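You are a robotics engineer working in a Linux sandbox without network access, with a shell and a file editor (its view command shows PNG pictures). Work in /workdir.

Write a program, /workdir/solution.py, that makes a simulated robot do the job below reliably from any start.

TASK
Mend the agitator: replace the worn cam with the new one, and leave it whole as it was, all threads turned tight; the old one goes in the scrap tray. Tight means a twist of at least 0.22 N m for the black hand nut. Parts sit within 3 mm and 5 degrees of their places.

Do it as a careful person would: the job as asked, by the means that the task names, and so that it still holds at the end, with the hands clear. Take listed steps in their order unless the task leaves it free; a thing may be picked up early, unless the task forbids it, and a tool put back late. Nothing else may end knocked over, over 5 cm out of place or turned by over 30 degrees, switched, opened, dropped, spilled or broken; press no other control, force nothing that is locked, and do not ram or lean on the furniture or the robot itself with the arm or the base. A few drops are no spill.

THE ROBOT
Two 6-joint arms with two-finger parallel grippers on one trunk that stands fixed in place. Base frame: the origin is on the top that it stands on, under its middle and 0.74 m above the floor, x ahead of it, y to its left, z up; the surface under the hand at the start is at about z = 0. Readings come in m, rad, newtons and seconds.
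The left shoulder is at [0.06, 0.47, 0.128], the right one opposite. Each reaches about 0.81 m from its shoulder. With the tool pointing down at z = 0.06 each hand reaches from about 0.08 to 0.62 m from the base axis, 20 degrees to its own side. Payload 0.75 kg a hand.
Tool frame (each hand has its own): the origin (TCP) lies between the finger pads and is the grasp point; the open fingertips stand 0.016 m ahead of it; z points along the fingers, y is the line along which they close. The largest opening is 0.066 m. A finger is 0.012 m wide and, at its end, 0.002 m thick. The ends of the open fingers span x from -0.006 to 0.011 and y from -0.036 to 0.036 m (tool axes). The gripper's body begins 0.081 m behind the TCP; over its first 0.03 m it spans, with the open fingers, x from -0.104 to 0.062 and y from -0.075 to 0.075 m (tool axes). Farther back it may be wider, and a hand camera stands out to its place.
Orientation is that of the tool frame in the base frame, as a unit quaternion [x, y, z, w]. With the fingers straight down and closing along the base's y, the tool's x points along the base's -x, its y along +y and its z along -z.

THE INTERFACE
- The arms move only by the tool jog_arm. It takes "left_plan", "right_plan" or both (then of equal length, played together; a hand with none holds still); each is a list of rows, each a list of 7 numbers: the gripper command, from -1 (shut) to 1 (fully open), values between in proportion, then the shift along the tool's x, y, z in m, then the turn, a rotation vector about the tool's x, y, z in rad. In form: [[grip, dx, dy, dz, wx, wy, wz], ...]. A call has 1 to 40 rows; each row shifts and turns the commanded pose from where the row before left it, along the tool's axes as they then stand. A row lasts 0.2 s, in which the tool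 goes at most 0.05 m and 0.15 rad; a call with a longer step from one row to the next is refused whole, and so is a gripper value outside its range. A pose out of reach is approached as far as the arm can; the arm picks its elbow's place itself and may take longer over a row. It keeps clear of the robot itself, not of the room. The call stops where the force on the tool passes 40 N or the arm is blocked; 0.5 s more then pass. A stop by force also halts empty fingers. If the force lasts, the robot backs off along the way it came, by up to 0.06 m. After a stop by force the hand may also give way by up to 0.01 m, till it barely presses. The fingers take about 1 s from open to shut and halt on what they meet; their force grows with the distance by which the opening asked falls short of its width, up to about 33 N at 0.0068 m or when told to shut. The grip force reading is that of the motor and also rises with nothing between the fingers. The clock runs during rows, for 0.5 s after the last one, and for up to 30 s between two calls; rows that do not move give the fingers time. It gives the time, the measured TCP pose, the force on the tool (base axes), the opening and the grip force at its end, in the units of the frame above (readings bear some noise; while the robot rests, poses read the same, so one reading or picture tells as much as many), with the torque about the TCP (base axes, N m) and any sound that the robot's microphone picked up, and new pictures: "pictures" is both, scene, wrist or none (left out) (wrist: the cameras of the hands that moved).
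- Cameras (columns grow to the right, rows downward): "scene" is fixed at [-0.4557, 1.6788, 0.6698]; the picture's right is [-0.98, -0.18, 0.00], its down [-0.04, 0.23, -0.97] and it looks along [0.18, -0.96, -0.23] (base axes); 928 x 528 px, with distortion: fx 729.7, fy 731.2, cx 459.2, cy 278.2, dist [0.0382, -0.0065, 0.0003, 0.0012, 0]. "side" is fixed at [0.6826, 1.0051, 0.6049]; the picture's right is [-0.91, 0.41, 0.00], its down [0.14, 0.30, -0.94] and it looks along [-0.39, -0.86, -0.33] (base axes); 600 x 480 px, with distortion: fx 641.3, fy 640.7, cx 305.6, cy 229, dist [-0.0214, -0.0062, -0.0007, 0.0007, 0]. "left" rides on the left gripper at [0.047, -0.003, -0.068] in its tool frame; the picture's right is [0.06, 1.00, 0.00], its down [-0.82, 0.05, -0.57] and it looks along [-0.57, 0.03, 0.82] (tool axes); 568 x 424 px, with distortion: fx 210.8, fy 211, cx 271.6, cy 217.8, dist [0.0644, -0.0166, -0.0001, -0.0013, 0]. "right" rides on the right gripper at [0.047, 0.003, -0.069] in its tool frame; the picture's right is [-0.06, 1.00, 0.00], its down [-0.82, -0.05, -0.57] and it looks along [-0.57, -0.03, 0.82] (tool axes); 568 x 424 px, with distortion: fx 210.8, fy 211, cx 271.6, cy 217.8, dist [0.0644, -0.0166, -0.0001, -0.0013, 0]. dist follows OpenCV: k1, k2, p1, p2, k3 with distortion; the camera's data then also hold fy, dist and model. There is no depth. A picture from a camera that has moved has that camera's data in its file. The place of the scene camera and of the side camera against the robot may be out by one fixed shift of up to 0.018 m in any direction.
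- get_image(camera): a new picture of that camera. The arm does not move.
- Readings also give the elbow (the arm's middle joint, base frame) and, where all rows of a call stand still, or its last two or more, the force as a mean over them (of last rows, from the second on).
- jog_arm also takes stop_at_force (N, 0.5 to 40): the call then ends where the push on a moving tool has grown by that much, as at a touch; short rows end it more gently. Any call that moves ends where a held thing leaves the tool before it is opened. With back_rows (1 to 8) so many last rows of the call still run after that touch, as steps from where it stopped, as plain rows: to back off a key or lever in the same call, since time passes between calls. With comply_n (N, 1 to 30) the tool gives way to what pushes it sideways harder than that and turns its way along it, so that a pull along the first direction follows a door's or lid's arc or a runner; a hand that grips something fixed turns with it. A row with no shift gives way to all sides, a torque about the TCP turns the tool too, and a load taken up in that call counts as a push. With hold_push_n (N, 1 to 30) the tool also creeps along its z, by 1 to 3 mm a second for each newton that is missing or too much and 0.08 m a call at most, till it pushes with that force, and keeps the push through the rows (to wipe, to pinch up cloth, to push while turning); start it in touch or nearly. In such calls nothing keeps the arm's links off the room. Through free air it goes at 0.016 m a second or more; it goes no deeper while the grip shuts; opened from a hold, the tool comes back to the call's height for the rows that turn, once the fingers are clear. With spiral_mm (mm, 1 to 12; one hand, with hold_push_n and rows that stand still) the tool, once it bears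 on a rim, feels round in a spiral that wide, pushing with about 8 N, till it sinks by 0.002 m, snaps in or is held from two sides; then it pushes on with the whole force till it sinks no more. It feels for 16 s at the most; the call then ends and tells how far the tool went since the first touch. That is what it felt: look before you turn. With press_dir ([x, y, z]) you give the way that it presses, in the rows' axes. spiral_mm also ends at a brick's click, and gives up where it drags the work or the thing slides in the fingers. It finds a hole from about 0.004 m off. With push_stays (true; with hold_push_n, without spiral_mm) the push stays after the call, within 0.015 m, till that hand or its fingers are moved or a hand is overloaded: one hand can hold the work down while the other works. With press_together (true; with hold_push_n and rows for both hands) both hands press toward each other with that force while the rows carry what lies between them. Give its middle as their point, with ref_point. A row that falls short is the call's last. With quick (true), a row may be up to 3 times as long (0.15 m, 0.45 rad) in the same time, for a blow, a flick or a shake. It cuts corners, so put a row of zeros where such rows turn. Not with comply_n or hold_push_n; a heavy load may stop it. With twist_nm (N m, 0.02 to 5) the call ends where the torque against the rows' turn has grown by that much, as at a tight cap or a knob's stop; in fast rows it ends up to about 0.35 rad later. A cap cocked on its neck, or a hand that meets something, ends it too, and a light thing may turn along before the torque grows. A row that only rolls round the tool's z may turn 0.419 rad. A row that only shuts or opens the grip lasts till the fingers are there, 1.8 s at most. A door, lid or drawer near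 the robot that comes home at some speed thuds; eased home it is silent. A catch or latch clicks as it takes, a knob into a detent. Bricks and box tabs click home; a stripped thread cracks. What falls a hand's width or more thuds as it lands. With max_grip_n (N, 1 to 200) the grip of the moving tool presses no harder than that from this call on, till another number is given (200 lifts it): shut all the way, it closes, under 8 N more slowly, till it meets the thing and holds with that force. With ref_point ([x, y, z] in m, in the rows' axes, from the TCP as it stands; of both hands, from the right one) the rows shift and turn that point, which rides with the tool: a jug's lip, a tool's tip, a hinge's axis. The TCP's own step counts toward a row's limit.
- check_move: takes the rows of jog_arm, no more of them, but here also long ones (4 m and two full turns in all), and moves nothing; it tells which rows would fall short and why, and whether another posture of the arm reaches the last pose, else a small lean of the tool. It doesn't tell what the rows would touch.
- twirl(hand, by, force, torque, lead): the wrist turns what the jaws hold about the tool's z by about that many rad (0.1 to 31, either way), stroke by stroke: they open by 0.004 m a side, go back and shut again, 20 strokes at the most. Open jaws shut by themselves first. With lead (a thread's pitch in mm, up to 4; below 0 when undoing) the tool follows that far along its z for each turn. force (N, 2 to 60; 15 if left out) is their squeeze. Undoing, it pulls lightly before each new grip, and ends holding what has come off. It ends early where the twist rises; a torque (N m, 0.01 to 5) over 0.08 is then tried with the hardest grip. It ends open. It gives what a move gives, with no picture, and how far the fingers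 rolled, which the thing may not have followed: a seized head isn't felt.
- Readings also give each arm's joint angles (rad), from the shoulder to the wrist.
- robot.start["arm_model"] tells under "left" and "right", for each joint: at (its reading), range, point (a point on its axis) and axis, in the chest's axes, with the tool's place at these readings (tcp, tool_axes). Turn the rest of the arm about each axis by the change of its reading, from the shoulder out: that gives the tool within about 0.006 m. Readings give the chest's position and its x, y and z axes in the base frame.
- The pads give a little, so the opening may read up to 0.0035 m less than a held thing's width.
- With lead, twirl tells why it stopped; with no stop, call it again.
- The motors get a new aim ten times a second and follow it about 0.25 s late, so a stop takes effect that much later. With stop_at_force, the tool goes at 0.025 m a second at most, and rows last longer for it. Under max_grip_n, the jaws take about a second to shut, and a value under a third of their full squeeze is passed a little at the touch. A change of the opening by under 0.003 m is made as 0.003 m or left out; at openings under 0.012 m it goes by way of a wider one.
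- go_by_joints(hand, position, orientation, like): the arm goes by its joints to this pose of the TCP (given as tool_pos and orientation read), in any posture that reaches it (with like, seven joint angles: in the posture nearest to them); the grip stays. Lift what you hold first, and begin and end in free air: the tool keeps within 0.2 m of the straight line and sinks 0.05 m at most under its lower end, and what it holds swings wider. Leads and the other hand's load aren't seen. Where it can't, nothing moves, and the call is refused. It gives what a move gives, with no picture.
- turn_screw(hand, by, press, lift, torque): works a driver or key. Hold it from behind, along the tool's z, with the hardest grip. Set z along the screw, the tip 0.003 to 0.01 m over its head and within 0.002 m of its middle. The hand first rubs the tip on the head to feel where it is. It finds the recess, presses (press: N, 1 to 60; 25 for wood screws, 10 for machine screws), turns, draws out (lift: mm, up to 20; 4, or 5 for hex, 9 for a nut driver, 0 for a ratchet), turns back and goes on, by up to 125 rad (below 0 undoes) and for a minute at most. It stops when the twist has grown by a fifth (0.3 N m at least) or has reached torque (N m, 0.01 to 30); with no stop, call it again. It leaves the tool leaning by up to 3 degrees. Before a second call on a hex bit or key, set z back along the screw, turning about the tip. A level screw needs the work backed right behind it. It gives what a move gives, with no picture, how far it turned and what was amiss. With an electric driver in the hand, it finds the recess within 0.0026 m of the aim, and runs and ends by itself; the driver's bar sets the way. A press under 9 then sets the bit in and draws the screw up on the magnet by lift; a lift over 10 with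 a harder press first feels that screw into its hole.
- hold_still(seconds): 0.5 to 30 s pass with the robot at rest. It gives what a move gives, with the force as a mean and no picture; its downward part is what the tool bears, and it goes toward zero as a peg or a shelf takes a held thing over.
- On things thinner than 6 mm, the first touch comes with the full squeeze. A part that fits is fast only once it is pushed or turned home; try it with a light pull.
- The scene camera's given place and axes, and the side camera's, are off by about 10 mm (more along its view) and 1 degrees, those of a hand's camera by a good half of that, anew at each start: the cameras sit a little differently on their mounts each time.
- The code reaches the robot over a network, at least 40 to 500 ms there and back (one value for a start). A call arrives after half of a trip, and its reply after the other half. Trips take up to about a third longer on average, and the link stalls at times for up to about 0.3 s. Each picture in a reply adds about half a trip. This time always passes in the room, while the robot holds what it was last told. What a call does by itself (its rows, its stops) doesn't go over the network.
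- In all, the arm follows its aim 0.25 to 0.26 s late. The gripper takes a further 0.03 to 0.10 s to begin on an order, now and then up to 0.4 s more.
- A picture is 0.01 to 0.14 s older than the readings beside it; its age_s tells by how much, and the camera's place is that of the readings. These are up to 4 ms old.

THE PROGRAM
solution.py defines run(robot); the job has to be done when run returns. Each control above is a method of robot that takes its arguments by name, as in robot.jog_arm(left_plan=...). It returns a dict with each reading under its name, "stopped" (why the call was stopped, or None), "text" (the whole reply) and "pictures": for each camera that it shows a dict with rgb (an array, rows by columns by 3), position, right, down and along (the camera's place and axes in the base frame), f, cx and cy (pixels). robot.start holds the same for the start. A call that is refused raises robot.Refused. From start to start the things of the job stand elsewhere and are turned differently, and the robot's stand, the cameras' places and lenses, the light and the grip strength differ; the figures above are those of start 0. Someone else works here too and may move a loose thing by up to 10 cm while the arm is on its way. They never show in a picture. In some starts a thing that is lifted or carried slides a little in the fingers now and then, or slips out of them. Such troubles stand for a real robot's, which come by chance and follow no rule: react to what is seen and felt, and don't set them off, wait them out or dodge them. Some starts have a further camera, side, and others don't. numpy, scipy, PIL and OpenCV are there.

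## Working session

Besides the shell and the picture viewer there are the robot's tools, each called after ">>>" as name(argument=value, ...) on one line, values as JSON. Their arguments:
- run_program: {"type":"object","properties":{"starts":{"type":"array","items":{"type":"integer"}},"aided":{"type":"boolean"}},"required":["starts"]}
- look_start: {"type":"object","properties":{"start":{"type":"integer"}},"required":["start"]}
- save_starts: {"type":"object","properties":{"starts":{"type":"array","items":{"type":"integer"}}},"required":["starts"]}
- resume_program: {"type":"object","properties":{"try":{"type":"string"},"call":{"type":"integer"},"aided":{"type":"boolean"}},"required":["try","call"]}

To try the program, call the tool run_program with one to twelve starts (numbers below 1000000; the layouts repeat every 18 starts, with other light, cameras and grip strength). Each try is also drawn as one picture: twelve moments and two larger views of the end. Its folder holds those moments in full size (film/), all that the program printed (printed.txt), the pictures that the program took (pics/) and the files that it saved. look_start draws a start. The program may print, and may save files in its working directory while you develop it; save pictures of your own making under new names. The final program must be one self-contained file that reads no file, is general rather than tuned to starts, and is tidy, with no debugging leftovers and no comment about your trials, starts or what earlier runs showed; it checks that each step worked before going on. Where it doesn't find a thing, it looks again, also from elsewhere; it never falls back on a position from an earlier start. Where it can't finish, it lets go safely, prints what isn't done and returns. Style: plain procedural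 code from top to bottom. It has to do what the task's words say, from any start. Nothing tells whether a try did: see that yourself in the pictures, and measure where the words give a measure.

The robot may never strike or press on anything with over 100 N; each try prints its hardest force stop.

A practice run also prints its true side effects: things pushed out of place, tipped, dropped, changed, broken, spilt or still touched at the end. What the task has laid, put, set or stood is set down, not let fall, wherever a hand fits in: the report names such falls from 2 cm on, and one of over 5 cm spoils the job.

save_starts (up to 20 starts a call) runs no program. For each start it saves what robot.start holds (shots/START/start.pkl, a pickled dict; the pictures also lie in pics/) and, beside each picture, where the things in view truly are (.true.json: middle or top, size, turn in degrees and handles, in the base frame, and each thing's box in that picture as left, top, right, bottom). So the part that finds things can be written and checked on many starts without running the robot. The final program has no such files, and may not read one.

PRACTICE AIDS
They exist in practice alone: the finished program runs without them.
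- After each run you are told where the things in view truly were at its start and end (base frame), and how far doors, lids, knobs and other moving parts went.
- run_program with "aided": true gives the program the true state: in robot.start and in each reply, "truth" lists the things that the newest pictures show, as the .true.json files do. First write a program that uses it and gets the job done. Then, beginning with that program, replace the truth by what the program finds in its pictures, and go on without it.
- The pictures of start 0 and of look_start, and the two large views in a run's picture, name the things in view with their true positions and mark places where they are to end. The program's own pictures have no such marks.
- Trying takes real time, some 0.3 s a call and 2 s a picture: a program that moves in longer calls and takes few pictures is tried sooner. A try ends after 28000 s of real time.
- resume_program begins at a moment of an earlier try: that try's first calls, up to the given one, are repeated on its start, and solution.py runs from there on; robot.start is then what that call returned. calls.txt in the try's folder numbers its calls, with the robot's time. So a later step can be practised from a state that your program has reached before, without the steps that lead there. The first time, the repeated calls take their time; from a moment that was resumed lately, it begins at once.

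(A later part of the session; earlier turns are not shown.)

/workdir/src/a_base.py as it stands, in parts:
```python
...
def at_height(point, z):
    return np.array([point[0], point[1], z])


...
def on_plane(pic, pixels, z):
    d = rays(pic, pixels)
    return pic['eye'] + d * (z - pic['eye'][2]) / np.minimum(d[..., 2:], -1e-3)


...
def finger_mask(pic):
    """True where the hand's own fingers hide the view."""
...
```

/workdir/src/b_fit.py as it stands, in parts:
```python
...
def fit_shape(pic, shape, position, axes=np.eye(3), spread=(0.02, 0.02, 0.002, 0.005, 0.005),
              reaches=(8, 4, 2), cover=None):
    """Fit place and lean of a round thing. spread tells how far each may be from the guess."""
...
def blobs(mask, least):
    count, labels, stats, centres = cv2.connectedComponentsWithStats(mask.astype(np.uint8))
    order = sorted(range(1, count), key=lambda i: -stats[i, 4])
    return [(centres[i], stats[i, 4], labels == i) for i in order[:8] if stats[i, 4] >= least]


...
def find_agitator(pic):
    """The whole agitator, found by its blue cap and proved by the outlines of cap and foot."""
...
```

```bash
cd /workdir && cat mk.sh && wc -l src/* && cat src/a_base.py
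```

```text
#!/bin/bash
# mk.sh script.py : dev build
cd /workdir; cat src/[a-y]_*.py src/dev.py $1 > solution.py; python3 -m py_compile solution.py
  420 src/a_base.py
  172 src/b_fit.py
   52 src/c_survey.py
   39 src/dev.py
  683 total
"""Mend the agitator: strip it down to the worn cam, fit the new cam and build it up again.

Everything is measured with the hand cameras. Their mounts are found from the outline of the
fingers, and the joints' errors from a few views of the agitator. Lengths are in metres.
"""
import cv2
import numpy as np
from scipy.ndimage import map_coordinates
from scipy.optimize import least_squares
from scipy.spatial.transform import Rotation

HANDS = ('left', 'right')
OTHER = {'left': 'right', 'right': 'left'}
SIDE = {'left': 1.0, 'right': -1.0}
UP = np.array([0.0, 0.0, 1.0])
DOWN = np.diag([-1.0, 1.0, -1.0])
TIP = 0.016
OPENING = 0.066

# Three straight edges of a finger's outline, as pairs of points in tool axes, for a shut hand.
FINGER_EDGES = np.array([[[8.80, 2.41, 15.5], [17.00, 20.46, -25.6]],
                         [[6.99, -0.16, 17.0], [-5.44, 0.30, 16.8]],
                         [[-2.21, 0.29, 14.0], [-25.31, 6.71, -48.9]]]) / 1000

DISC_R, DISC_H = 0.09, 0.0033
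STUD_TOP = 0.192

# Outer radius, bore radius, height, and the height of the underside when the part is in place.
PARTS = {
    'auger': dict(r=0.026, bore=0.012, h=0.070, seat=0.055),
    'worn cam': dict(r=0.021, bore=0.012, h=0.022, seat=0.125),
    'new cam': dict(r=0.021, bore=0.012, h=0.022, seat=0.125),
    'ring': dict(r=0.024, bore=0.012, h=0.012, seat=0.147),
    'nut': dict(r=0.017, bore=0.003, h=0.021, seat=0.159),
    'cap': dict(r=0.028, bore=0.0255, h=0.040, seat=0.181),
}

S = {}


# ---------------------------------------------------------------- small geometry

def rot(vector):
    return Rotation.from_rotvec(vector).as_matrix()


def rotvec(matrix):
    return Rotation.from_matrix(matrix).as_rotvec()


def unit(v):
    v = np.asarray(v, float)
    return v / np.maximum(np.linalg.norm(v, axis=-1, keepdims=True), 1e-12)


def wrap(angle, period=2 * np.pi):
    return (angle + period / 2) % period - period / 2


def heading(angle):
    return np.array([np.cos(angle), np.sin(angle), 0.0])


def at_height(point, z):
    return np.array([point[0], point[1], z])


def turn_between(a, b):
    """The smallest rotation that takes direction a to direction b."""
    axis = np.cross(a, b)
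    return rot(unit(axis) * np.arctan2(np.linalg.norm(axis), np.dot(a, b)))


def tool_axes(yaw, tilt=0.0):
    """Fingers down, camera looking toward yaw; tilt swings the fingers out that way."""
    return rot(UP * yaw) @ rot([0.0, -tilt, 0.0]) @ DOWN


def yaw_of(axes):
    return np.arctan2(-axes[0, 1], axes[1, 1])


# ---------------------------------------------------------------- the arms

def shoulder(hand):
    return np.array(S['model'][hand]['point'][1]) + S['chest']


def bearing(hand, point):
    d = np.asarray(point)[:2] - shoulder(hand)[:2]
    return np.arctan2(d[1], d[0])


def forward(hand, q):
    """Tool position, tool axes and Jacobian at the six joint angles q."""
    model = S['model'][hand]
    turn, shift, axes, points = np.eye(3), np.zeros(3), [], []
    for angle, i in zip(q, (0, 1, 3, 4, 5, 6)):
        axis, point = turn @ unit(model['axis'][i]), turn @ model['point'][i] + shift
        step = rot(axis * (angle - model['at'][i]))
        turn, shift = step @ turn, step @ (shift - point) + point
        axes.append(axis)
        points.append(point)
    tcp = turn @ model['tcp'] + shift
    axes = np.array(axes)
    jacobian = np.vstack([np.cross(axes, tcp - np.array(points)).T, axes.T])
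    return tcp + S['chest'], turn @ np.array(model['tool_axes']).T, jacobian


def joints(hand):
    return np.delete(S['reply'][hand + '_joint angles'], 2)


def inverse(hand, position, axes):
    q = joints(hand)
    for _ in range(30):
        p, R, J = forward(hand, q)
        miss = np.r_[position - p, rotvec(axes @ R.T)]
        if np.linalg.norm(miss) < 2e-4:
            break
        step = J.T @ np.linalg.solve(J @ J.T + 1e-4 * np.eye(6), miss)
        q = q + step * min(1.0, 0.3 / np.abs(step).max())
        q[2] = max(q[2], 0.3)
    return q


def arm_error(jacobian, error):
    """Shift and turn from the read pose to the true one: joint offsets, and sag with the lever."""
    offsets = error[:6].copy()
    offsets[1] += error[6] * (jacobian[2, 1] + 0.5)
    offsets[2] += error[7] * (jacobian[2, 2] + 0.3)
    twist = jacobian @ offsets
    return twist[:3], rot(twist[3:])


def read_pose(hand):
    reply = S['reply']
    return np.array(reply[hand + '_tool_pos']), Rotation.from_quat(reply[hand + '_orientation']).as_matrix()


def pose(hand):
    """Where the tool truly is."""
    p, R = read_pose(hand)
    shift, turn = arm_error(forward(hand, joints(hand))[2], S['error'][hand])
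    return p + shift, turn @ R


def as_read(hand, position, axes):
    """What the readings will say when the tool is truly at this pose."""
    p, R = position, axes
    for _ in range(2):
        shift, turn = arm_error(forward(hand, inverse(hand, p, R))[2], S['error'][hand])
        p, R = position - shift, turn.T @ axes
    return p, R


def stretch(hand, position, axes):
    """Distance from the shoulder to the wrist; the arm is straight at 0.606."""
    return np.linalg.norm(position - 0.2 * axes[:, 2] - shoulder(hand))


def tilt_to_reach(hand, position, yaw):
    for tilt in np.radians(np.arange(0, 60, 2)):
        if stretch(hand, position, tool_axes(yaw, tilt)) < 0.583:
            break
    return tilt


def call(name, **arguments):
    reply = getattr(S['robot'], name)(**arguments)
    if 'left_tool_pos' in reply:
        S['reply'] = reply
    dev_call(name, arguments, reply)  # dev
    return reply


def jog(hand, rows, **options):
    rows = [[S['grip'][hand]] + [float(v) for v in row] for row in rows]
    for i in range(0, len(rows), 40):
        reply = call('jog_arm', **{hand + '_plan': rows[i:i + 40]}, **options)
        if reply['stopped']:
            break
    return reply


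def rows_between(start, end, step=0.03, least=1):
    (p0, R0), (p1, R1) = start, end
    turn = rotvec(R0.T @ R1)
    n = int(max(least, np.ceil(np.linalg.norm(p1 - p0) / step), np.ceil(np.linalg.norm(turn) / 0.14)))
    return [np.r_[(R0 @ rot(turn * i / n)).T @ (p1 - p0), turn] / n for i in range(n)]


def move(hand, *poses, step=0.03, **options):
    """Go through true poses in straight lines."""
    rows, last = [], read_pose(hand)
    for position, axes in poses:
        aim = as_read(hand, np.asarray(position, float), axes)
        rows += rows_between(last, aim, step)
        last = aim
    return jog(hand, rows, **options)


def shift(hand, vector, step=0.02, **options):
    p, R = pose(hand)
    return move(hand, (p + vector, R), step=step, **options)


def settle(hand, position, axes, within=0.0006, tries=5, back=UP):
    """Come to a true pose in spite of the joints' friction.

    Each try backs off and returns with the remaining error added, so that every joint always
    arrives from the same side, and from the side that a further move against back needs.
    """
    for attempt in range(tries):
        p, R = pose(hand)
        miss = position - p
        across = miss - back * (miss @ back)
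        twist = rotvec(axes @ R.T)
        if attempt and np.linalg.norm(across) < within and abs(miss @ back) < 2.5 * within \
                and np.linalg.norm(twist) < 15 * within:
            return True
        q = joints(hand)
        p0, R0, J = forward(hand, q)
        away = J.T @ np.linalg.solve(J @ J.T + 1e-4 * np.eye(6), np.r_[0.012 * back, 0, 0, 0])
        least = np.array([0.016, 0.0, 0.05, 0.02, 0.03, 0.03])
        sense = np.where(np.abs(away) > 0.4 * least, np.sign(away), [1, 1, -1, 1, 1, 1])
        away = np.where(np.abs(away) > least, away, sense * least)
        if abs(away[1]) < 0.04:
            away[1] = 0.04 if away[1] > 0.025 else -0.04
        p1, R1, _ = forward(hand, q + away)
        end = p0 + miss, rot(twist) @ R0
        near = end[0] + 0.25 * (p1 - p0), rot(0.25 * rotvec(R1 @ R0.T)) @ end[1]
        far = p1 + miss, rot(twist) @ R1
        rows = rows_between((p0, R0), far, least=2) + rows_between(far, near, least=2)
        jog(hand, rows + rows_between(near, end, least=2) + [np.zeros(6)])
    return False


def set_grip(hand, width, force=None):
    """Open the fingers to a width, or shut them (width 0) with a force."""
    S['grip'][hand] = float(np.clip(2 * width / OPENING - 1, -1, 1))
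    options = {} if force is None else {'max_grip_n': force}
    jog(hand, [np.zeros(6)], **options)
    return grip_width(hand)


def grip_width(hand):
    return S['reply'][hand + '_grip_width']


# ---------------------------------------------------------------- the hand cameras

def project(pic, points):
    X = (points - pic['eye']) @ pic['axes']
    depth = np.maximum(X[..., 2], 1e-4)
    x, y = X[..., 0] / depth, X[..., 1] / depth
    k1, k2, p1, p2, k3 = pic['dist']
    r2 = np.minimum(x * x + y * y, 3.6)
    k = 1 + r2 * (k1 + r2 * (k2 + r2 * k3))
    return np.stack([pic['f'] * (x * k + 2 * p1 * x * y + p2 * (r2 + 2 * x * x)) + pic['cx'],
                     pic['fy'] * (y * k + p1 * (r2 + 2 * y * y) + 2 * p2 * x * y) + pic['cy']], -1)


def rays(pic, pixels):
    pixels = np.asarray(pixels, float)
    x = xd = (pixels[..., 0] - pic['cx']) / pic['f']
    y = yd = (pixels[..., 1] - pic['cy']) / pic['fy']
    k1, k2, p1, p2, k3 = pic['dist']
    for _ in range(8):
        r2 = np.minimum(x * x + y * y, 3.6)
        k = 1 + r2 * (k1 + r2 * (k2 + r2 * k3))
        x, y = (xd - 2 * p1 * x * y - p2 * (r2 + 2 * x * x)) / k, (yd - p1 * (r2 + 2 * y * y) - 2 * p2 * x * y) / k
    return unit(np.stack([x, y, np.ones_like(x)], -1) @ pic['axes'].T)


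def on_plane(pic, pixels, z):
    d = rays(pic, pixels)
    return pic['eye'] + d * (z - pic['eye'][2]) / np.minimum(d[..., 2:], -1e-3)


def given_camera(raw):
    u, _, vt = np.linalg.svd(np.array([raw['right'], raw['down'], raw['along']]).T)
    return np.array(raw['position']), u @ vt


def aim_picture(pic, error=None):
    """Set the picture's true tool and camera pose from the readings and the calibration."""
    hand = pic['hand']
    shift, turn = arm_error(pic['jacobian'], S['error'][hand] if error is None else error)
    p, R = pic['read'][0] + shift, turn @ pic['read'][1]
    pic['tool'] = p, R
    pic['eye'], pic['axes'] = p + R @ S['mount'][hand][0], R @ S['mount'][hand][1]
    return pic


def take_in(hand, raw):
    eye, axes = given_camera(raw)
    offset, turn = S['given mount'][hand]
    R = axes @ turn.T
    pic = {key: raw[key] for key in ('f', 'cx', 'cy')}
    pic.update(hand=hand, fy=raw.get('fy', raw['f']), dist=raw.get('dist', np.zeros(5)),
               rgb=raw['rgb'].astype(np.float32), width=grip_width(hand), read=(eye - R @ offset, R),
               jacobian=forward(hand, joints(hand))[2])
    return aim_picture(pic)


def photo(hand):
    pic = take_in(hand, call('get_image', camera=hand)['pictures'][hand])
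    dev_photo(pic)  # dev
    return pic


def in_tool_axes(pic, mount):
    return dict(pic, eye=mount[0], axes=mount[1])


def finger_edge(width, edge, side, along):
    a, b = FINGER_EDGES[edge]
    return (a + np.outer(along, b - a) + [0, width / 2, 0]) * [1, side, 1]


def finger_mask(pic):
    """True where the hand's own fingers hide the view."""
    if 'fingers' not in pic:
        rows, columns = pic['rgb'].shape[:2]
        view = in_tool_axes(pic, S['mount'][pic['hand']])
        mask = np.zeros((rows, columns), np.uint8)
        for side in (-1, 1):
            rim = np.vstack([finger_edge(pic['width'], 0, side, np.linspace(1, 0, 6)),
                             finger_edge(pic['width'], 2, side, np.linspace(0, 1.15, 8))])
            rim = project(view, rim)
            far = columns / 2 + side * columns
            corners = [[rim[-1, 0], 2 * rows], [far, 2 * rows], [far, rim[0, 1] - 10]]
            cv2.fillPoly(mask, [np.vstack([rim, corners]).round().astype(np.int32)], 1)
        pic['fingers'] = cv2.dilate(mask, np.ones((7, 7))) > 0
    return pic['fingers']


def edge_normals(pic, points, tangents, outward):
    pixels = project(pic, points)
    t = unit(project(pic, points + 1e-4 * tangents) - pixels)
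    normals = np.stack([t[:, 1], -t[:, 0]], 1)
    inward = ((project(pic, points + 1e-4 * outward) - pixels) * normals).sum(1) < 0
    return pixels, np.where(inward[:, None], -normals, normals)


def find_edges(image, pixels, normals, reach):
    """Along each normal, the place where the image falls off most steeply, and by how much."""
    s = np.arange(-reach - 1, reach + 1.01, 0.5)
    t = np.stack([-normals[:, 1], normals[:, 0]], 1)
    profile = 0
    for offset in (-1, 0, 1):
        P = (pixels + offset * t)[:, None] + s[None, :, None] * normals[:, None]
        profile = profile + map_coordinates(image, [P[..., 1], P[..., 0]], order=1, mode='nearest') / 3
    fall, s = profile[:, :-4] - profile[:, 4:], s[2:-2]
    k = np.clip(np.argmax(fall * (1 - 0.3 * (s / reach) ** 2), 1), 1, len(s) - 2)
    a, b, c = (fall[np.arange(len(k)), k + j] for j in (-1, 0, 1))
    place = s[k] + 0.5 * np.clip(0.5 * (a - c) / np.minimum(a - 2 * b + c, -1e-6), -1, 1)
    return pixels + place[:, None] * normals, b


def inside(pic, pixels, margin=3):
    rows, columns = pic['rgb'].shape[:2]
    return ((pixels >= margin) & (pixels <= np.array([columns, rows]) - 1 - margin)).all(-1)


def lookup(image, pixels):
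    ij = np.clip(np.round(pixels), 0, np.array(image.shape[1::-1]) - 1).astype(int)
    return image[ij[..., 1], ij[..., 0]]


def calibrate_mount(hand, pics):
    """Find where the camera truly sits on the hand from the outline of the open fingers."""
    offset, turn = S['given mount'][hand]
    darkness = [-100 * np.log(pic['rgb'].mean(2) + 15) for pic in pics]
    spread = np.array([0.005, 0.005, 0.006, 0.008, 0.008, 0.008])
    x = np.zeros(6)

    def mount(x):
        return offset + x[:3], rot(x[3:]) @ turn

    for reach in (30, 22, 14, 8, 4, 2):
        seen = []
        for pic, image in zip(pics, darkness):
            view = in_tool_axes(pic, mount(x))
            for side in (-1, 1):
                for edge, along in enumerate((np.linspace(0.08, 1, 22), np.linspace(0.25, 0.75, 5),
                                              np.linspace(0.05, 1, 30))):
                    X = finger_edge(pic['width'], edge, side, along)
                    outward = np.array([1, 0, 0.3] if edge == 0 else [0, -side, 0])
                    pixels, normals = edge_normals(view, X, unit(X[-1] - X[0]), outward)
                    found, strength = find_edges(image, pixels, normals, reach)
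                    good = (strength > 25) & inside(pic, found)
                    seen.append((X[good], found[good], normals[good]))
        X, found, normals = (np.vstack(column) for column in zip(*seen))

        def misfit(x):
            off = ((project(in_tool_axes(pics[0], mount(x)), X) - found) * normals).sum(1)
            return np.r_[off, 0.3 * x / spread]

        fit = least_squares(misfit, x, loss='cauchy', f_scale=max(0.3, reach / 6), x_scale=spread)
        x = fit.x
    S['mount'][hand] = mount(x)
    note('mount', hand, x[:3] * 1e3, np.degrees(x[3:]), np.median(np.abs(fit.fun)), len(X))  # dev
    return np.median(np.abs(fit.fun)) < 0.6


def begin(robot):
    start = robot.start
    S.clear()
    S.update(robot=robot, reply=start, model=start['arm_model'], chest=np.array(start['chest position']))
    S.update({key: {} for key in ('grip', 'error', 'given mount', 'mount')})
    for hand in HANDS:
        p, R = read_pose(hand)
        eye, axes = given_camera(start['pictures'][hand])
        S['grip'][hand] = 1.0
        S['error'][hand] = np.zeros(8)
        S['given mount'][hand] = S['mount'][hand] = R.T @ (eye - p), R.T @ axes
```

```bash
cd /workdir && cat src/b_fit.py src/c_survey.py src/dev.py e5.py
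```

```text
# ---------------------------------------------------------------- fitting round things to a picture

def channel(pic, name):
    """An image in which the named colour is bright."""
    if name not in pic:
        red, green, blue = np.moveaxis(pic['rgb'], 2, 0)
        pic[name] = {'white': lambda: blue - 0.5 * red,
                     'blue': lambda: blue - red,
                     'green': lambda: green - (red + blue) / 2,
                     'light': lambda: (red + green + blue) / 3,
                     'dark': lambda: -(red + green + blue) / 3}[name]()
    return pic[name]


def hidden(eye, points, solids):
    """Which points are hidden from the eye by upright cylinders (radius, foot, top) on the axis."""
    d = eye - points
    a = (d[:, :2] ** 2).sum(1) + 1e-12
    b = (points[:, :2] * d[:, :2]).sum(1)
    c = (points[:, :2] ** 2).sum(1)
    rise = np.where(np.abs(d[:, 2]) < 1e-9, 1e-9, d[:, 2])
    out = np.zeros(len(points), bool)
    for r, foot, top in solids:
        square = b * b - a * (c - r * r)
        root = np.sqrt(np.maximum(square, 0))
        t0, t1 = (foot - points[:, 2]) / rise, (top - points[:, 2]) / rise
        enter = np.maximum(np.maximum((-b - root) / a, np.minimum(t0, t1)), 0)
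        leave = np.minimum(np.minimum((-b + root) / a, np.maximum(t0, t1)), 1)
        out |= (square > 0) & (leave > enter)
    return out


def circle(r, z, n=72):
    """Points, tangents and outward directions of a level circle."""
    t = (np.arange(n) + 0.5) * 2 * np.pi / n
    out = np.stack([np.cos(t), np.sin(t), 0 * t], 1)
    return r * out + z * UP, np.cross(UP, out), out


def outline(eye, r, foot, top, n=72, sides=8):
    """The same for the silhouette of an upright cylinder."""
    X, T, out = circle(r, 0.0, n)
    facing = out @ eye > r
    upper = ~facing if eye[2] > top else facing
    lower = ~facing if eye[2] < foot else facing
    pieces = [(X[upper] + top * UP, T[upper], out[upper] + UP), (X[lower] + foot * UP, T[lower], out[lower] - UP)]
    distance = np.hypot(eye[0], eye[1])
    if sides and distance > 1.05 * r:
        z = foot + (top - foot) * (np.arange(sides) + 0.5) / sides
        for sense in (-1, 1):
            u = heading(np.arctan2(eye[1], eye[0]) + sense * np.arccos(r / distance))
            pieces.append((r * u + np.outer(z, UP), np.tile(UP, (sides, 1)), np.tile(u, (sides, 1))))
    return tuple(np.vstack(column) for column in zip(*pieces))


def only(edge, keep):
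    return tuple(column[keep] for column in edge)


def gather_edges(pic, shape, position, axes, reach, cover=None):
    """Model points of a shape that should be in view, with the edges found near them."""
    seen = []
    for colour, edge in shape(axes.T @ (pic['eye'] - position), reach):
        X, T, out = edge
        world = X @ axes.T + position
        pixels, normals = edge_normals(pic, world, T @ axes.T, out @ axes.T)
        free = inside(pic, pixels) & ~lookup(finger_mask(pic), pixels)
        if cover is not None:
            free &= ~cover(world)
        found, strength = find_edges(channel(pic, colour), pixels[free], normals[free], reach)
        seen.append((X[free], found, normals[free], (strength > 6) & inside(pic, found, 2)))
    return tuple(np.concatenate(column) for column in zip(*seen))


def fit_shape(pic, shape, position, axes=np.eye(3), spread=(0.02, 0.02, 0.002, 0.005, 0.005),
              reaches=(8, 4, 2), cover=None):
    """Fit place and lean of a round thing. spread tells how far each may be from the guess."""
    spread, x = np.array(spread), np.zeros(5)

    def placed(x):
        return position + axes @ x[:3], axes @ rot([x[3], x[4], 0])

    for reach in reaches:
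        X, found, normals, good = gather_edges(pic, shape, *placed(x), reach, cover)
        expected = len(X)
        X, found, normals = X[good], found[good], normals[good]
        if len(X) < 12:
            return dict(position=position, axes=axes, share=0.0, count=0)
        scale = max(0.35, reach / 8)

        def off(x):
            p, R = placed(x)
            return ((project(pic, X @ R.T + p) - found) * normals).sum(1)

        for _ in range(8):
            r = off(x)
            J = np.array([(off(x + 1e-6 * e) - r) / 1e-6 for e in np.eye(5)]).T
            weight = 0.1 / (scale ** 2 + r ** 2)
            x = x - np.linalg.solve(J.T @ (weight[:, None] * J) + np.diag(spread ** -2.0),
                                    J.T @ (weight * r) + x / spread ** 2)
    close = np.abs(off(x)) < 0.8
    p, R = placed(x)
    fit = dict(position=p, axes=R, share=close.sum() / expected, count=int(close.sum()), edges=(X, found, normals))
    dev_fit(pic, shape, fit)  # dev
    return fit


def cap_edges(eye, foot, reach):
    cap = PARTS['cap']
    top = foot + cap['h']
    edges = [('blue', outline(eye, cap['r'], foot, top))]
    if reach <= 4 and eye[2] - top > 0.45 * np.hypot(eye[0], eye[1]):
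        edges.append(('dark', circle(cap['bore'], top)))
    return edges


def disc_edges(eye, stack_top):
    rim = outline(eye, DISC_R, 0.0, DISC_H, 120, 0)
    solids = [(0.031, 0.05, stack_top + 0.002), (0.04, 0.006, 0.05), (0.086, 0.008, 0.03 if eye[2] < 0.2 else 0.009)]
    return [('white', only(rim, ~hidden(eye, rim[0], solids)))]


def whole_agitator(eye, reach):
    return disc_edges(eye, 0.221) + cap_edges(eye, PARTS['cap']['seat'], reach)


def blobs(mask, least):
    count, labels, stats, centres = cv2.connectedComponentsWithStats(mask.astype(np.uint8))
    order = sorted(range(1, count), key=lambda i: -stats[i, 4])
    return [(centres[i], stats[i, 4], labels == i) for i in order[:8] if stats[i, 4] >= least]


def on_bench(point):
    return 0.03 < point[0] < 0.5 and abs(point[1]) < 0.45


def find_agitator(pic):
    """The whole agitator, found by its blue cap and proved by the outlines of cap and foot."""
    smooth = cv2.blur(pic['rgb'], (3, 3))
    blue = (smooth[..., 2] > 1.3 * smooth[..., 0] + 8) & (smooth[..., 2] > smooth[..., 1])
    best = None
    for centre, area, _ in blobs(blue & ~finger_mask(pic), 150):
        guess = at_height(on_plane(pic, centre, 0.205), 0.0)
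        if not on_bench(guess):
            continue
        fit = fit_shape(pic, whole_agitator, guess, spread=(0.05, 0.05, 0.02, 0.06, 0.06), reaches=(25, 16, 8, 4, 2))
        if fit['share'] > 0.55 and fit['count'] > 70 and (best is None or fit['count'] > best['count']):
            best = fit
    return best


def calibrate_arm(hand, views):
    """Find the joints' errors that make the agitator stand upright, on the table, at one place."""
    spread = np.array([0.02, 0.015, 0.02, 0.035, 0.035, 0.03, 0.02, 0.03])
    usual = np.array([0, 0, 0.01, 0, -0.025, 0, -0.01, 0.03])

    def misfit(x):
        out = []
        for pic, fit in views:
            X, found, normals = fit['edges']
            out.append(((project(aim_picture(pic, x[:8]), X + [x[8], x[9], 0]) - found) * normals).sum(1))
        return np.r_[np.concatenate(out), 3 * (x[:8] - usual) / spread]

    guess = np.r_[usual, views[-1][1]['position'][:2]]
    result = least_squares(misfit, guess, loss='soft_l1', x_scale=0.01)
    S['error'][hand] = result.x[:8]
    ends = np.cumsum([len(fit['edges'][0]) for _, fit in views])
    worst = max(np.median(np.abs(r)) for r in np.split(result.fun, ends)[:-1])
    note('arm', hand, np.degrees(result.x[:6]), result.x[6:8], 'at', result.x[8:] * 1e3, 'worst', worst)  # dev
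    return at_height(result.x[8:], 0.0), worst


# ---------------------------------------------------------------- first look and calibration

def rest_pose(hand):
    position = np.array([0.17, 0.29 * SIDE[hand], 0.29])
    return position, tool_axes(bearing(hand, position))


def view_pose(hand, point, distance, z, tilt=0.0):
    """A pose that looks at a point from a distance before it, on the line from the shoulder."""
    yaw = bearing(hand, point)
    position = at_height(point, z) - distance * heading(yaw)
    return position, tool_axes(yaw, max(tilt, tilt_to_reach(hand, position, yaw)))


def look_for_agitator(hand):
    for x, y in ((0.22, 0.0), (0.22, -0.12), (0.22, 0.12), (0.34, 0.0), (0.14, 0.0)):
        move(hand, view_pose(hand, (x, y), 0.22, 0.3, np.radians(15)))
        pic = photo(hand)
        S['open pics'][hand].append(pic)
        fit = find_agitator(pic)
        if fit:
            return at_height(fit['position'] + 0.2 * fit['axes'][:, 2], 0.0)
    return None


def calibrate(hand):
    """Calibrate one arm and its camera on the agitator; gives the agitator's place."""
    for _ in range(3):
        place = look_for_agitator(hand)
        if place is None or not calibrate_mount(hand, S['open pics'][hand][-3:]):
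            continue
        views = []
        for distance, z, tilt in ((0.18, 0.27, 0), (0.2, 0.14, 18), (0.11, 0.23, 10), (0.05, 0.275, 0)):
            move(hand, view_pose(hand, place, distance, z, np.radians(tilt)))
            pic = photo(hand)
            fit = find_agitator(pic)
            if fit is None:
                break
            views.append((pic, fit))
            place, worst = calibrate_arm(hand, views)
            if worst > 1.0:
                break
        else:
            S['open pics'][hand] += [pic for pic, _ in views]
            calibrate_mount(hand, S['open pics'][hand][-6:])
            return calibrate_arm(hand, views)[0]
        S['error'][hand] = np.zeros(8)
        p, R = pose(hand)
        move(hand, (at_height(p, 0.29), R))
    return None


import pickle, os, time
np.set_printoptions(precision=2, suppress=True, linewidth=250)
DEV = dict(calls=0, pics=0, truth={}, on=True)
def note(*a):
    s = ' '.join(f'{x:.3f}' if isinstance(x, (float, np.floating)) else str(x) for x in a)
    if DEV.get('offline'): print(s); return
    with open('dbg.txt', 'a') as f: f.write(f"[{DEV['calls']} {S['reply']['clock']:.0f}s] {s}\n")
def dev_call(name, arguments, reply):
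    DEV['calls'] += 1
    for t in reply.get('truth') or []:
        if 'centre' in t: DEV['truth'][t['name']] = t
    ex = [l for l in reply['text'].split('\n') if not l.startswith(('left', 'right', 'chest', 'clock', 'taken', 'stops so far'))]
    if ex: note('   >>', name, {k: v for k, v in arguments.items() if 'plan' not in k}, ex)
def dev_photo(pic):
    DEV['pics'] += 1; pic['n'] = DEV['pics']
    d = {k: v for k, v in pic.items()}; d['rgb'] = pic['rgb'].astype(np.uint8)
    d['S'] = {k: v for k, v in S.items() if k not in ('robot', 'reply')}; d['truth'] = dict(DEV['truth'])
    d['reply'] = {k: v for k, v in S['reply'].items() if k not in ('pictures',)}
    d['calls'] = DEV['calls']
    pickle.dump(d, open(f"p{pic['n']:03d}.pkl", 'wb'))
def dev_fit(pic, shape, fit):
    if DEV.get('offline'): DEV.setdefault('fits', []).append((pic, fit)); return
    if 'n' in pic:
        X, found, normals = fit['edges']
        with open(f"p{pic['n']:03d}.fit", 'ab') as f: pickle.dump((project(pic, X @ fit['axes'].T + fit['position']), found), f)
NAMES = {'base': 'agitator base', 'auger': 'agitator auger', 'worn cam': 'worn cam', 'new cam': 'new cam', 'ring': 'thrust ring', 'nut': 'black hand nut', 'cap': 'blue softener cap', 'scrap': 'scrap tray'}
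def tr(*names):
    out = []
    for n in names:
        t = DEV['truth'].get(NAMES[n])
        if t: out.append(f"{n}:{[round(v*1000) for v in t['centre']]} y{t['yaw']:.0f} t{t['tilt']}")
    return ' | '.join(out)
def show(h, tag='', *names):
    r = S['reply']; p, R = pose(h)
    note(tag, h, p * 1e3, 'z', np.degrees(R[:2, 2]), 'yaw', np.degrees(yaw_of(R)), 'F', r[h + '_force'], 'Tz', r[h + '_torque'][2], 'w', r[h + '_grip_width'] * 1e3, r[h + '_grasp_force'], tr(*names))
def save_state(name='state'):
    pickle.dump(({k: v for k, v in S.items() if k not in ('robot', 'reply')}, DEV), open(f"{name}_{DEV['calls']}.pkl", 'wb'))
def load_state(robot, f):
    s, d = pickle.load(open(f, 'rb')); S.clear(); S.update(s); S.update(robot=robot, reply=robot.start); DEV.update(d)
def run(robot):
    begin(robot)
    S['open pics']={h:[take_in(h,robot.start['pictures'][h])] for h in HANDS}
    for h in HANDS: move(h,rest_pose(h))
    for h in HANDS:
        A=calibrate(h); note('AGITATOR',h,A*1e3,tr('base'))
        for z,d in ((0.25,0.0),(0.06,0.17)):
            p,R=view_pose(h,A,d,z)
            if d: move(h,view_pose(h,A,d,0.27))
            move(h,(p,R))
            for k in range(4):
                settle(h,p,R,tries=1); pp,RR=pose(h); note(' settle',(pp-p)*1e3,np.degrees(rotvec(RR@R.T)))
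            if not d:
                f=find_agitator(photo(h)); note(' seen',(f['position']+.2*f['axes'][:,2]-A-.2*UP)*1e3,np.degrees(f['axes'][:2,2]),f['share'])
            for k in range(3):
                shift(h,-0.004*UP) if 0 else jog(h,[np.r_[R.T@(-0.003*UP),0,0,0]]); pp,RR=pose(h); note('   down',(pp-p)*1e3,np.degrees(rotvec(RR@R.T)))
        move(h,view_pose(h,A,0.17,0.27),rest_pose(h))
```

```bash
cd /workdir && ls runs runs/006_start0 runs/006_start0/pics && cat runs/006_start0/dbg.txt | cut -c1-250 | head -40 && cat montage.py
```

```text
runs:
002_start0
003_start0
004_start0
005_start0
005_start16
005_start9
006_start0
006_start5

runs/006_start0:
calls.txt
dbg.txt
film
film.png
p001.fit
p001.pkl
p002.fit
p002.pkl
p003.pkl
p004.fit
p004.pkl
p005.fit
p005.pkl
p006.pkl
p007.fit
p007.pkl
p008.fit
p008.pkl
p009.pkl
pics
printed.txt
solution.py

runs/006_start0/pics:
000_left.json
000_left.png
000_right.json
000_right.png
000_scene.json
000_scene.png
000_side.json
000_side.png
005_left.json
005_left.png
007_left.json
007_left.png
009_left.json
009_left.png
013_left.json
013_left.png
015_left.json
015_left.png
017_left.json
017_left.png
021_left.json
021_left.png
023_left.json
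023_left.png
025_left.json
025_left.png
[4 6s] mount left [-3.18 -4.02  6.1 ] [0.53 0.56 0.29] 0.096 207
[6 7s] arm left [ 0.   -0.31  0.01 -0.37 -0.63 -0.01] [-0.01  0.03] at [222.08 -27.1 ] worst 0.231
[11 12s] mount left [-3.21 -4.04  6.1 ] [0.52 0.58 0.27] 0.095 301
[13 13s] arm left [ 0.   -0.34 -0.06 -0.38 -0.48 -0.  ] [-0.01  0.03] at [221.97 -26.65] worst 0.292
[18 18s] mount left [-3.26 -4.12  6.1 ] [0.49 0.62 0.24] 0.079 287
[20 20s] arm left [ 0.   -0.33 -0.02 -0.36 -0.7  -0.  ] [-0.01  0.03] at [222.26 -27.  ] worst 0.208
import sys,cv2,numpy as np
def montage(files,out,cols=3,scale=1.0,crop=None,label=True):
    ims=[]
    for f in files:
        im=cv2.imread(f) if isinstance(f,str) else f
        if crop: im=im[crop[1]:crop[3],crop[0]:crop[2]]
        im=cv2.resize(im,None,fx=scale,fy=scale,interpolation=cv2.INTER_CUBIC if scale>1 else cv2.INTER_AREA)
        if label and isinstance(f,str): cv2.putText(im,f[-30:],(3,12),0,0.4,(0,255,255),1)
        ims.append(im)
    h=max(i.shape[0] for i in ims); w=max(i.shape[1] for i in ims)
    rows=(len(ims)+cols-1)//cols
    M=np.zeros((rows*h,cols*w,3),np.uint8)
    for k,i in enumerate(ims): M[k//cols*h:k//cols*h+i.shape[0],k%cols*w:k%cols*w+i.shape[1]]=i
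    cv2.imwrite(out,M)
if __name__=='__main__':
    montage(sys.argv[4:],sys.argv[1],int(sys.argv[2]),float(sys.argv[3]))
```

View /workdir/start0/pics/000_side.png

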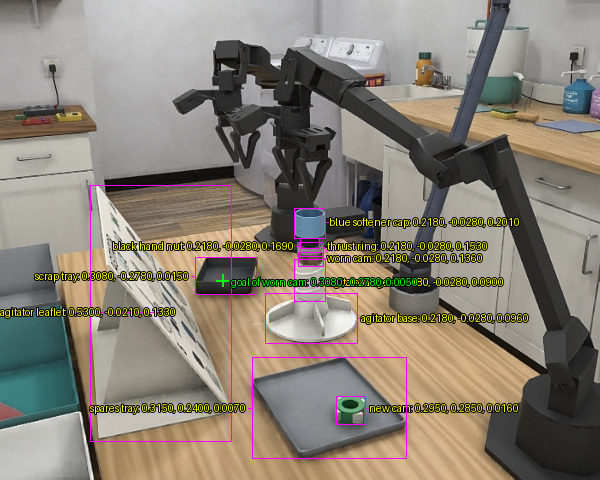

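```bash
cd /workdir && python3 montage.py v/a.png 3 0.8 runs/006_start0/pics/005_left.png runs/006_start0/pics/007_left.png runs/006_start0/pics/009_left.png
```

```text
(no output)
```

View /workdir/v/a.png

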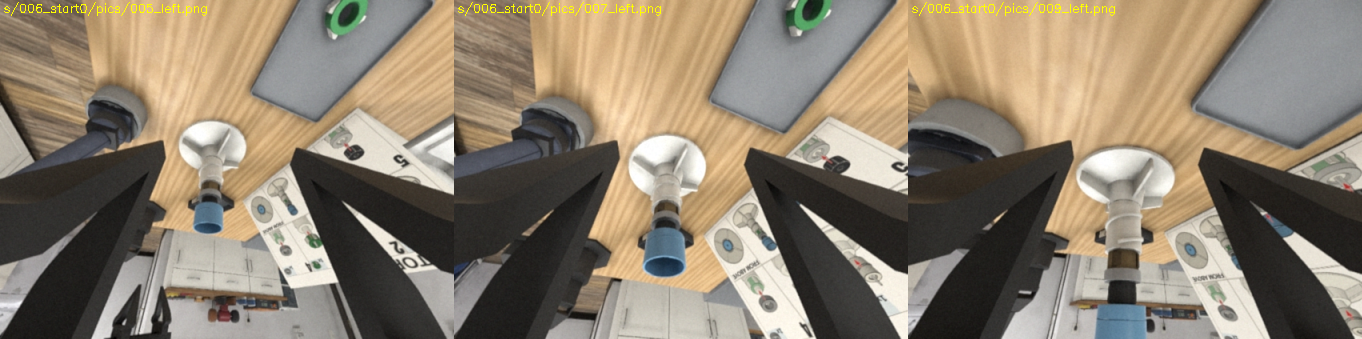

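```bash
cd /workdir && python3 - <<'E'
import re
s=open('src/b_fit.py').read()
old=s[s.index("def find_agitator(pic):"):s.index("def calibrate_arm")]
new='''def find_agitator(pic, near=None):
    """The whole agitator, found by its blue cap and proved by the outlines of cap and foot."""
    smooth = cv2.blur(pic['rgb'], (3, 3))
    blue = (smooth[..., 2] > 1.3 * smooth[..., 0] + 8) & (smooth[..., 2] > smooth[..., 1])
    guesses = [at_height(on_plane(pic, centre, 0.205), 0.0) for centre, _, _ in blobs(blue & ~finger_mask(pic), 150)]
    best = None
    for guess in filter(on_bench, guesses + ([] if near is None else [near])):
        fit = fit_shape(pic, whole_agitator, guess, spread=(0.05, 0.05, 0.02, 0.06, 0.06), reaches=(25, 16, 8, 4, 2))
        if fit['share'] > 0.55 and fit['count'] > 70 and (best is None or fit['count'] > best['count']):
            best = fit
    return best


'''
s=s.replace(old,new)
open('src/b_fit.py','w').write(s)
s=open('src/c_survey.py').read()
s=s.replace("(0.2, 0.14, 18)","(0.2, 0.15, 30)").replace("fit = find_agitator(pic)\n            if fit is None","fit = find_agitator(pic, place)\n            if fit is None")
open('src/c_survey.py','w').write(s)
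E
./mk.sh e5.py
```

```text
(no output)
```

>>> run_program(starts=[0,5], aided=true)

```text
start 0: the program ran to its end; ended at 78 s after 60 calls; force stops 0; side effects: none; picture: runs/007_start0/film.png
truly, at the start (base frame, m): agitator base middle [0.218, -0.028, 0.096], turned -53.0 degrees; agitator auger middle [0.218, -0.028, 0.09], turned -53.0 degrees; new cam middle [0.295, 0.285, 0.016], turned -90.0 degrees; thrust ring middle [0.218, -0.028, 0.153], turned -53.0 degrees; black hand nut middle [0.218, -0.028, 0.169], turned -53.0 degrees; blue softener cap middle [0.218, -0.028, 0.201], turned -53.0 degrees; worn cam middle [0.218, -0.028, 0.136], turned -53.0 degrees; scrap tray top [0.308, -0.278, 0.005], turned -115.0 degrees; scrap tray middle [0.308, -0.278, 0.015], turned -115.0 degrees; agitator leaflet middle [0.53, -0.021, 0.133], turned -95.0 degrees; spares tray middle [0.315, 0.24, 0.007], turned -90.0 degrees
truly, at the end (base frame, m): agitator base middle [0.218, -0.028, 0.096], turned -53.0 degrees; agitator auger middle [0.218, -0.028, 0.09], turned -53.0 degrees; new cam middle [0.295, 0.285, 0.016], turned -90.0 degrees; thrust ring middle [0.218, -0.028, 0.153], turned -53.0 degrees; black hand nut middle [0.218, -0.028, 0.169], turned -53.0 degrees; blue softener cap middle [0.218, -0.028, 0.201], turned -53.0 degrees; worn cam middle [0.218, -0.028, 0.136], turned -53.0 degrees; scrap tray top [0.308, -0.278, 0.005], turned -115.0 degrees; spares tray middle [0.315, 0.24, 0.007], turned -90.0 degrees; scrap tray middle [0.308, -0.278, 0.015], turned -115.0 degrees

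start 5: the program ran to its end; ended at 92 s after 60 calls; force stops 0; side effects: none; picture: runs/007_start5/film.png
truly, at the start (base frame, m): agitator base middle [0.18, -0.115, 0.096], turned -80.0 degrees; agitator auger middle [0.18, -0.115, 0.09], turned -80.0 degrees; new cam middle [0.245, 0.235, 0.016], turned -90.0 degrees; thrust ring middle [0.18, -0.115, 0.153], turned -80.0 degrees; black hand nut middle [0.18, -0.115, 0.169], turned -80.0 degrees; blue softener cap middle [0.18, -0.115, 0.201], turned -80.0 degrees; worn cam middle [0.18, -0.115, 0.136], turned -80.0 degrees; scrap tray top [0.263, -0.328, 0.005], turned -93.0 degrees; scrap tray middle [0.263, -0.328, 0.015], turned -93.0 degrees; spares tray middle [0.265, 0.19, 0.007], turned -90.0 degrees; agitator leaflet middle [0.479, -0.036, 0.133], turned -95.0 degrees
truly, at the end (base frame, m): agitator base middle [0.18, -0.115, 0.096], turned -80.0 degrees; agitator auger middle [0.18, -0.115, 0.09], turned -80.0 degrees; new cam middle [0.245, 0.235, 0.016], turned -90.0 degrees; thrust ring middle [0.18, -0.115, 0.153], turned -80.0 degrees; black hand nut middle [0.18, -0.115, 0.169], turned -80.0 degrees; blue softener cap middle [0.18, -0.115, 0.201], turned -80.0 degrees; worn cam middle [0.18, -0.115, 0.136], turned -80.0 degrees; scrap tray top [0.263, -0.328, 0.005], turned -93.0 degrees; scrap tray middle [0.263, -0.328, 0.015], turned -93.0 degrees; spares tray middle [0.265, 0.19, 0.007], turned -90.0 degrees; agitator leaflet middle [0.479, -0.036, 0.133], turned -95.0 degrees
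```

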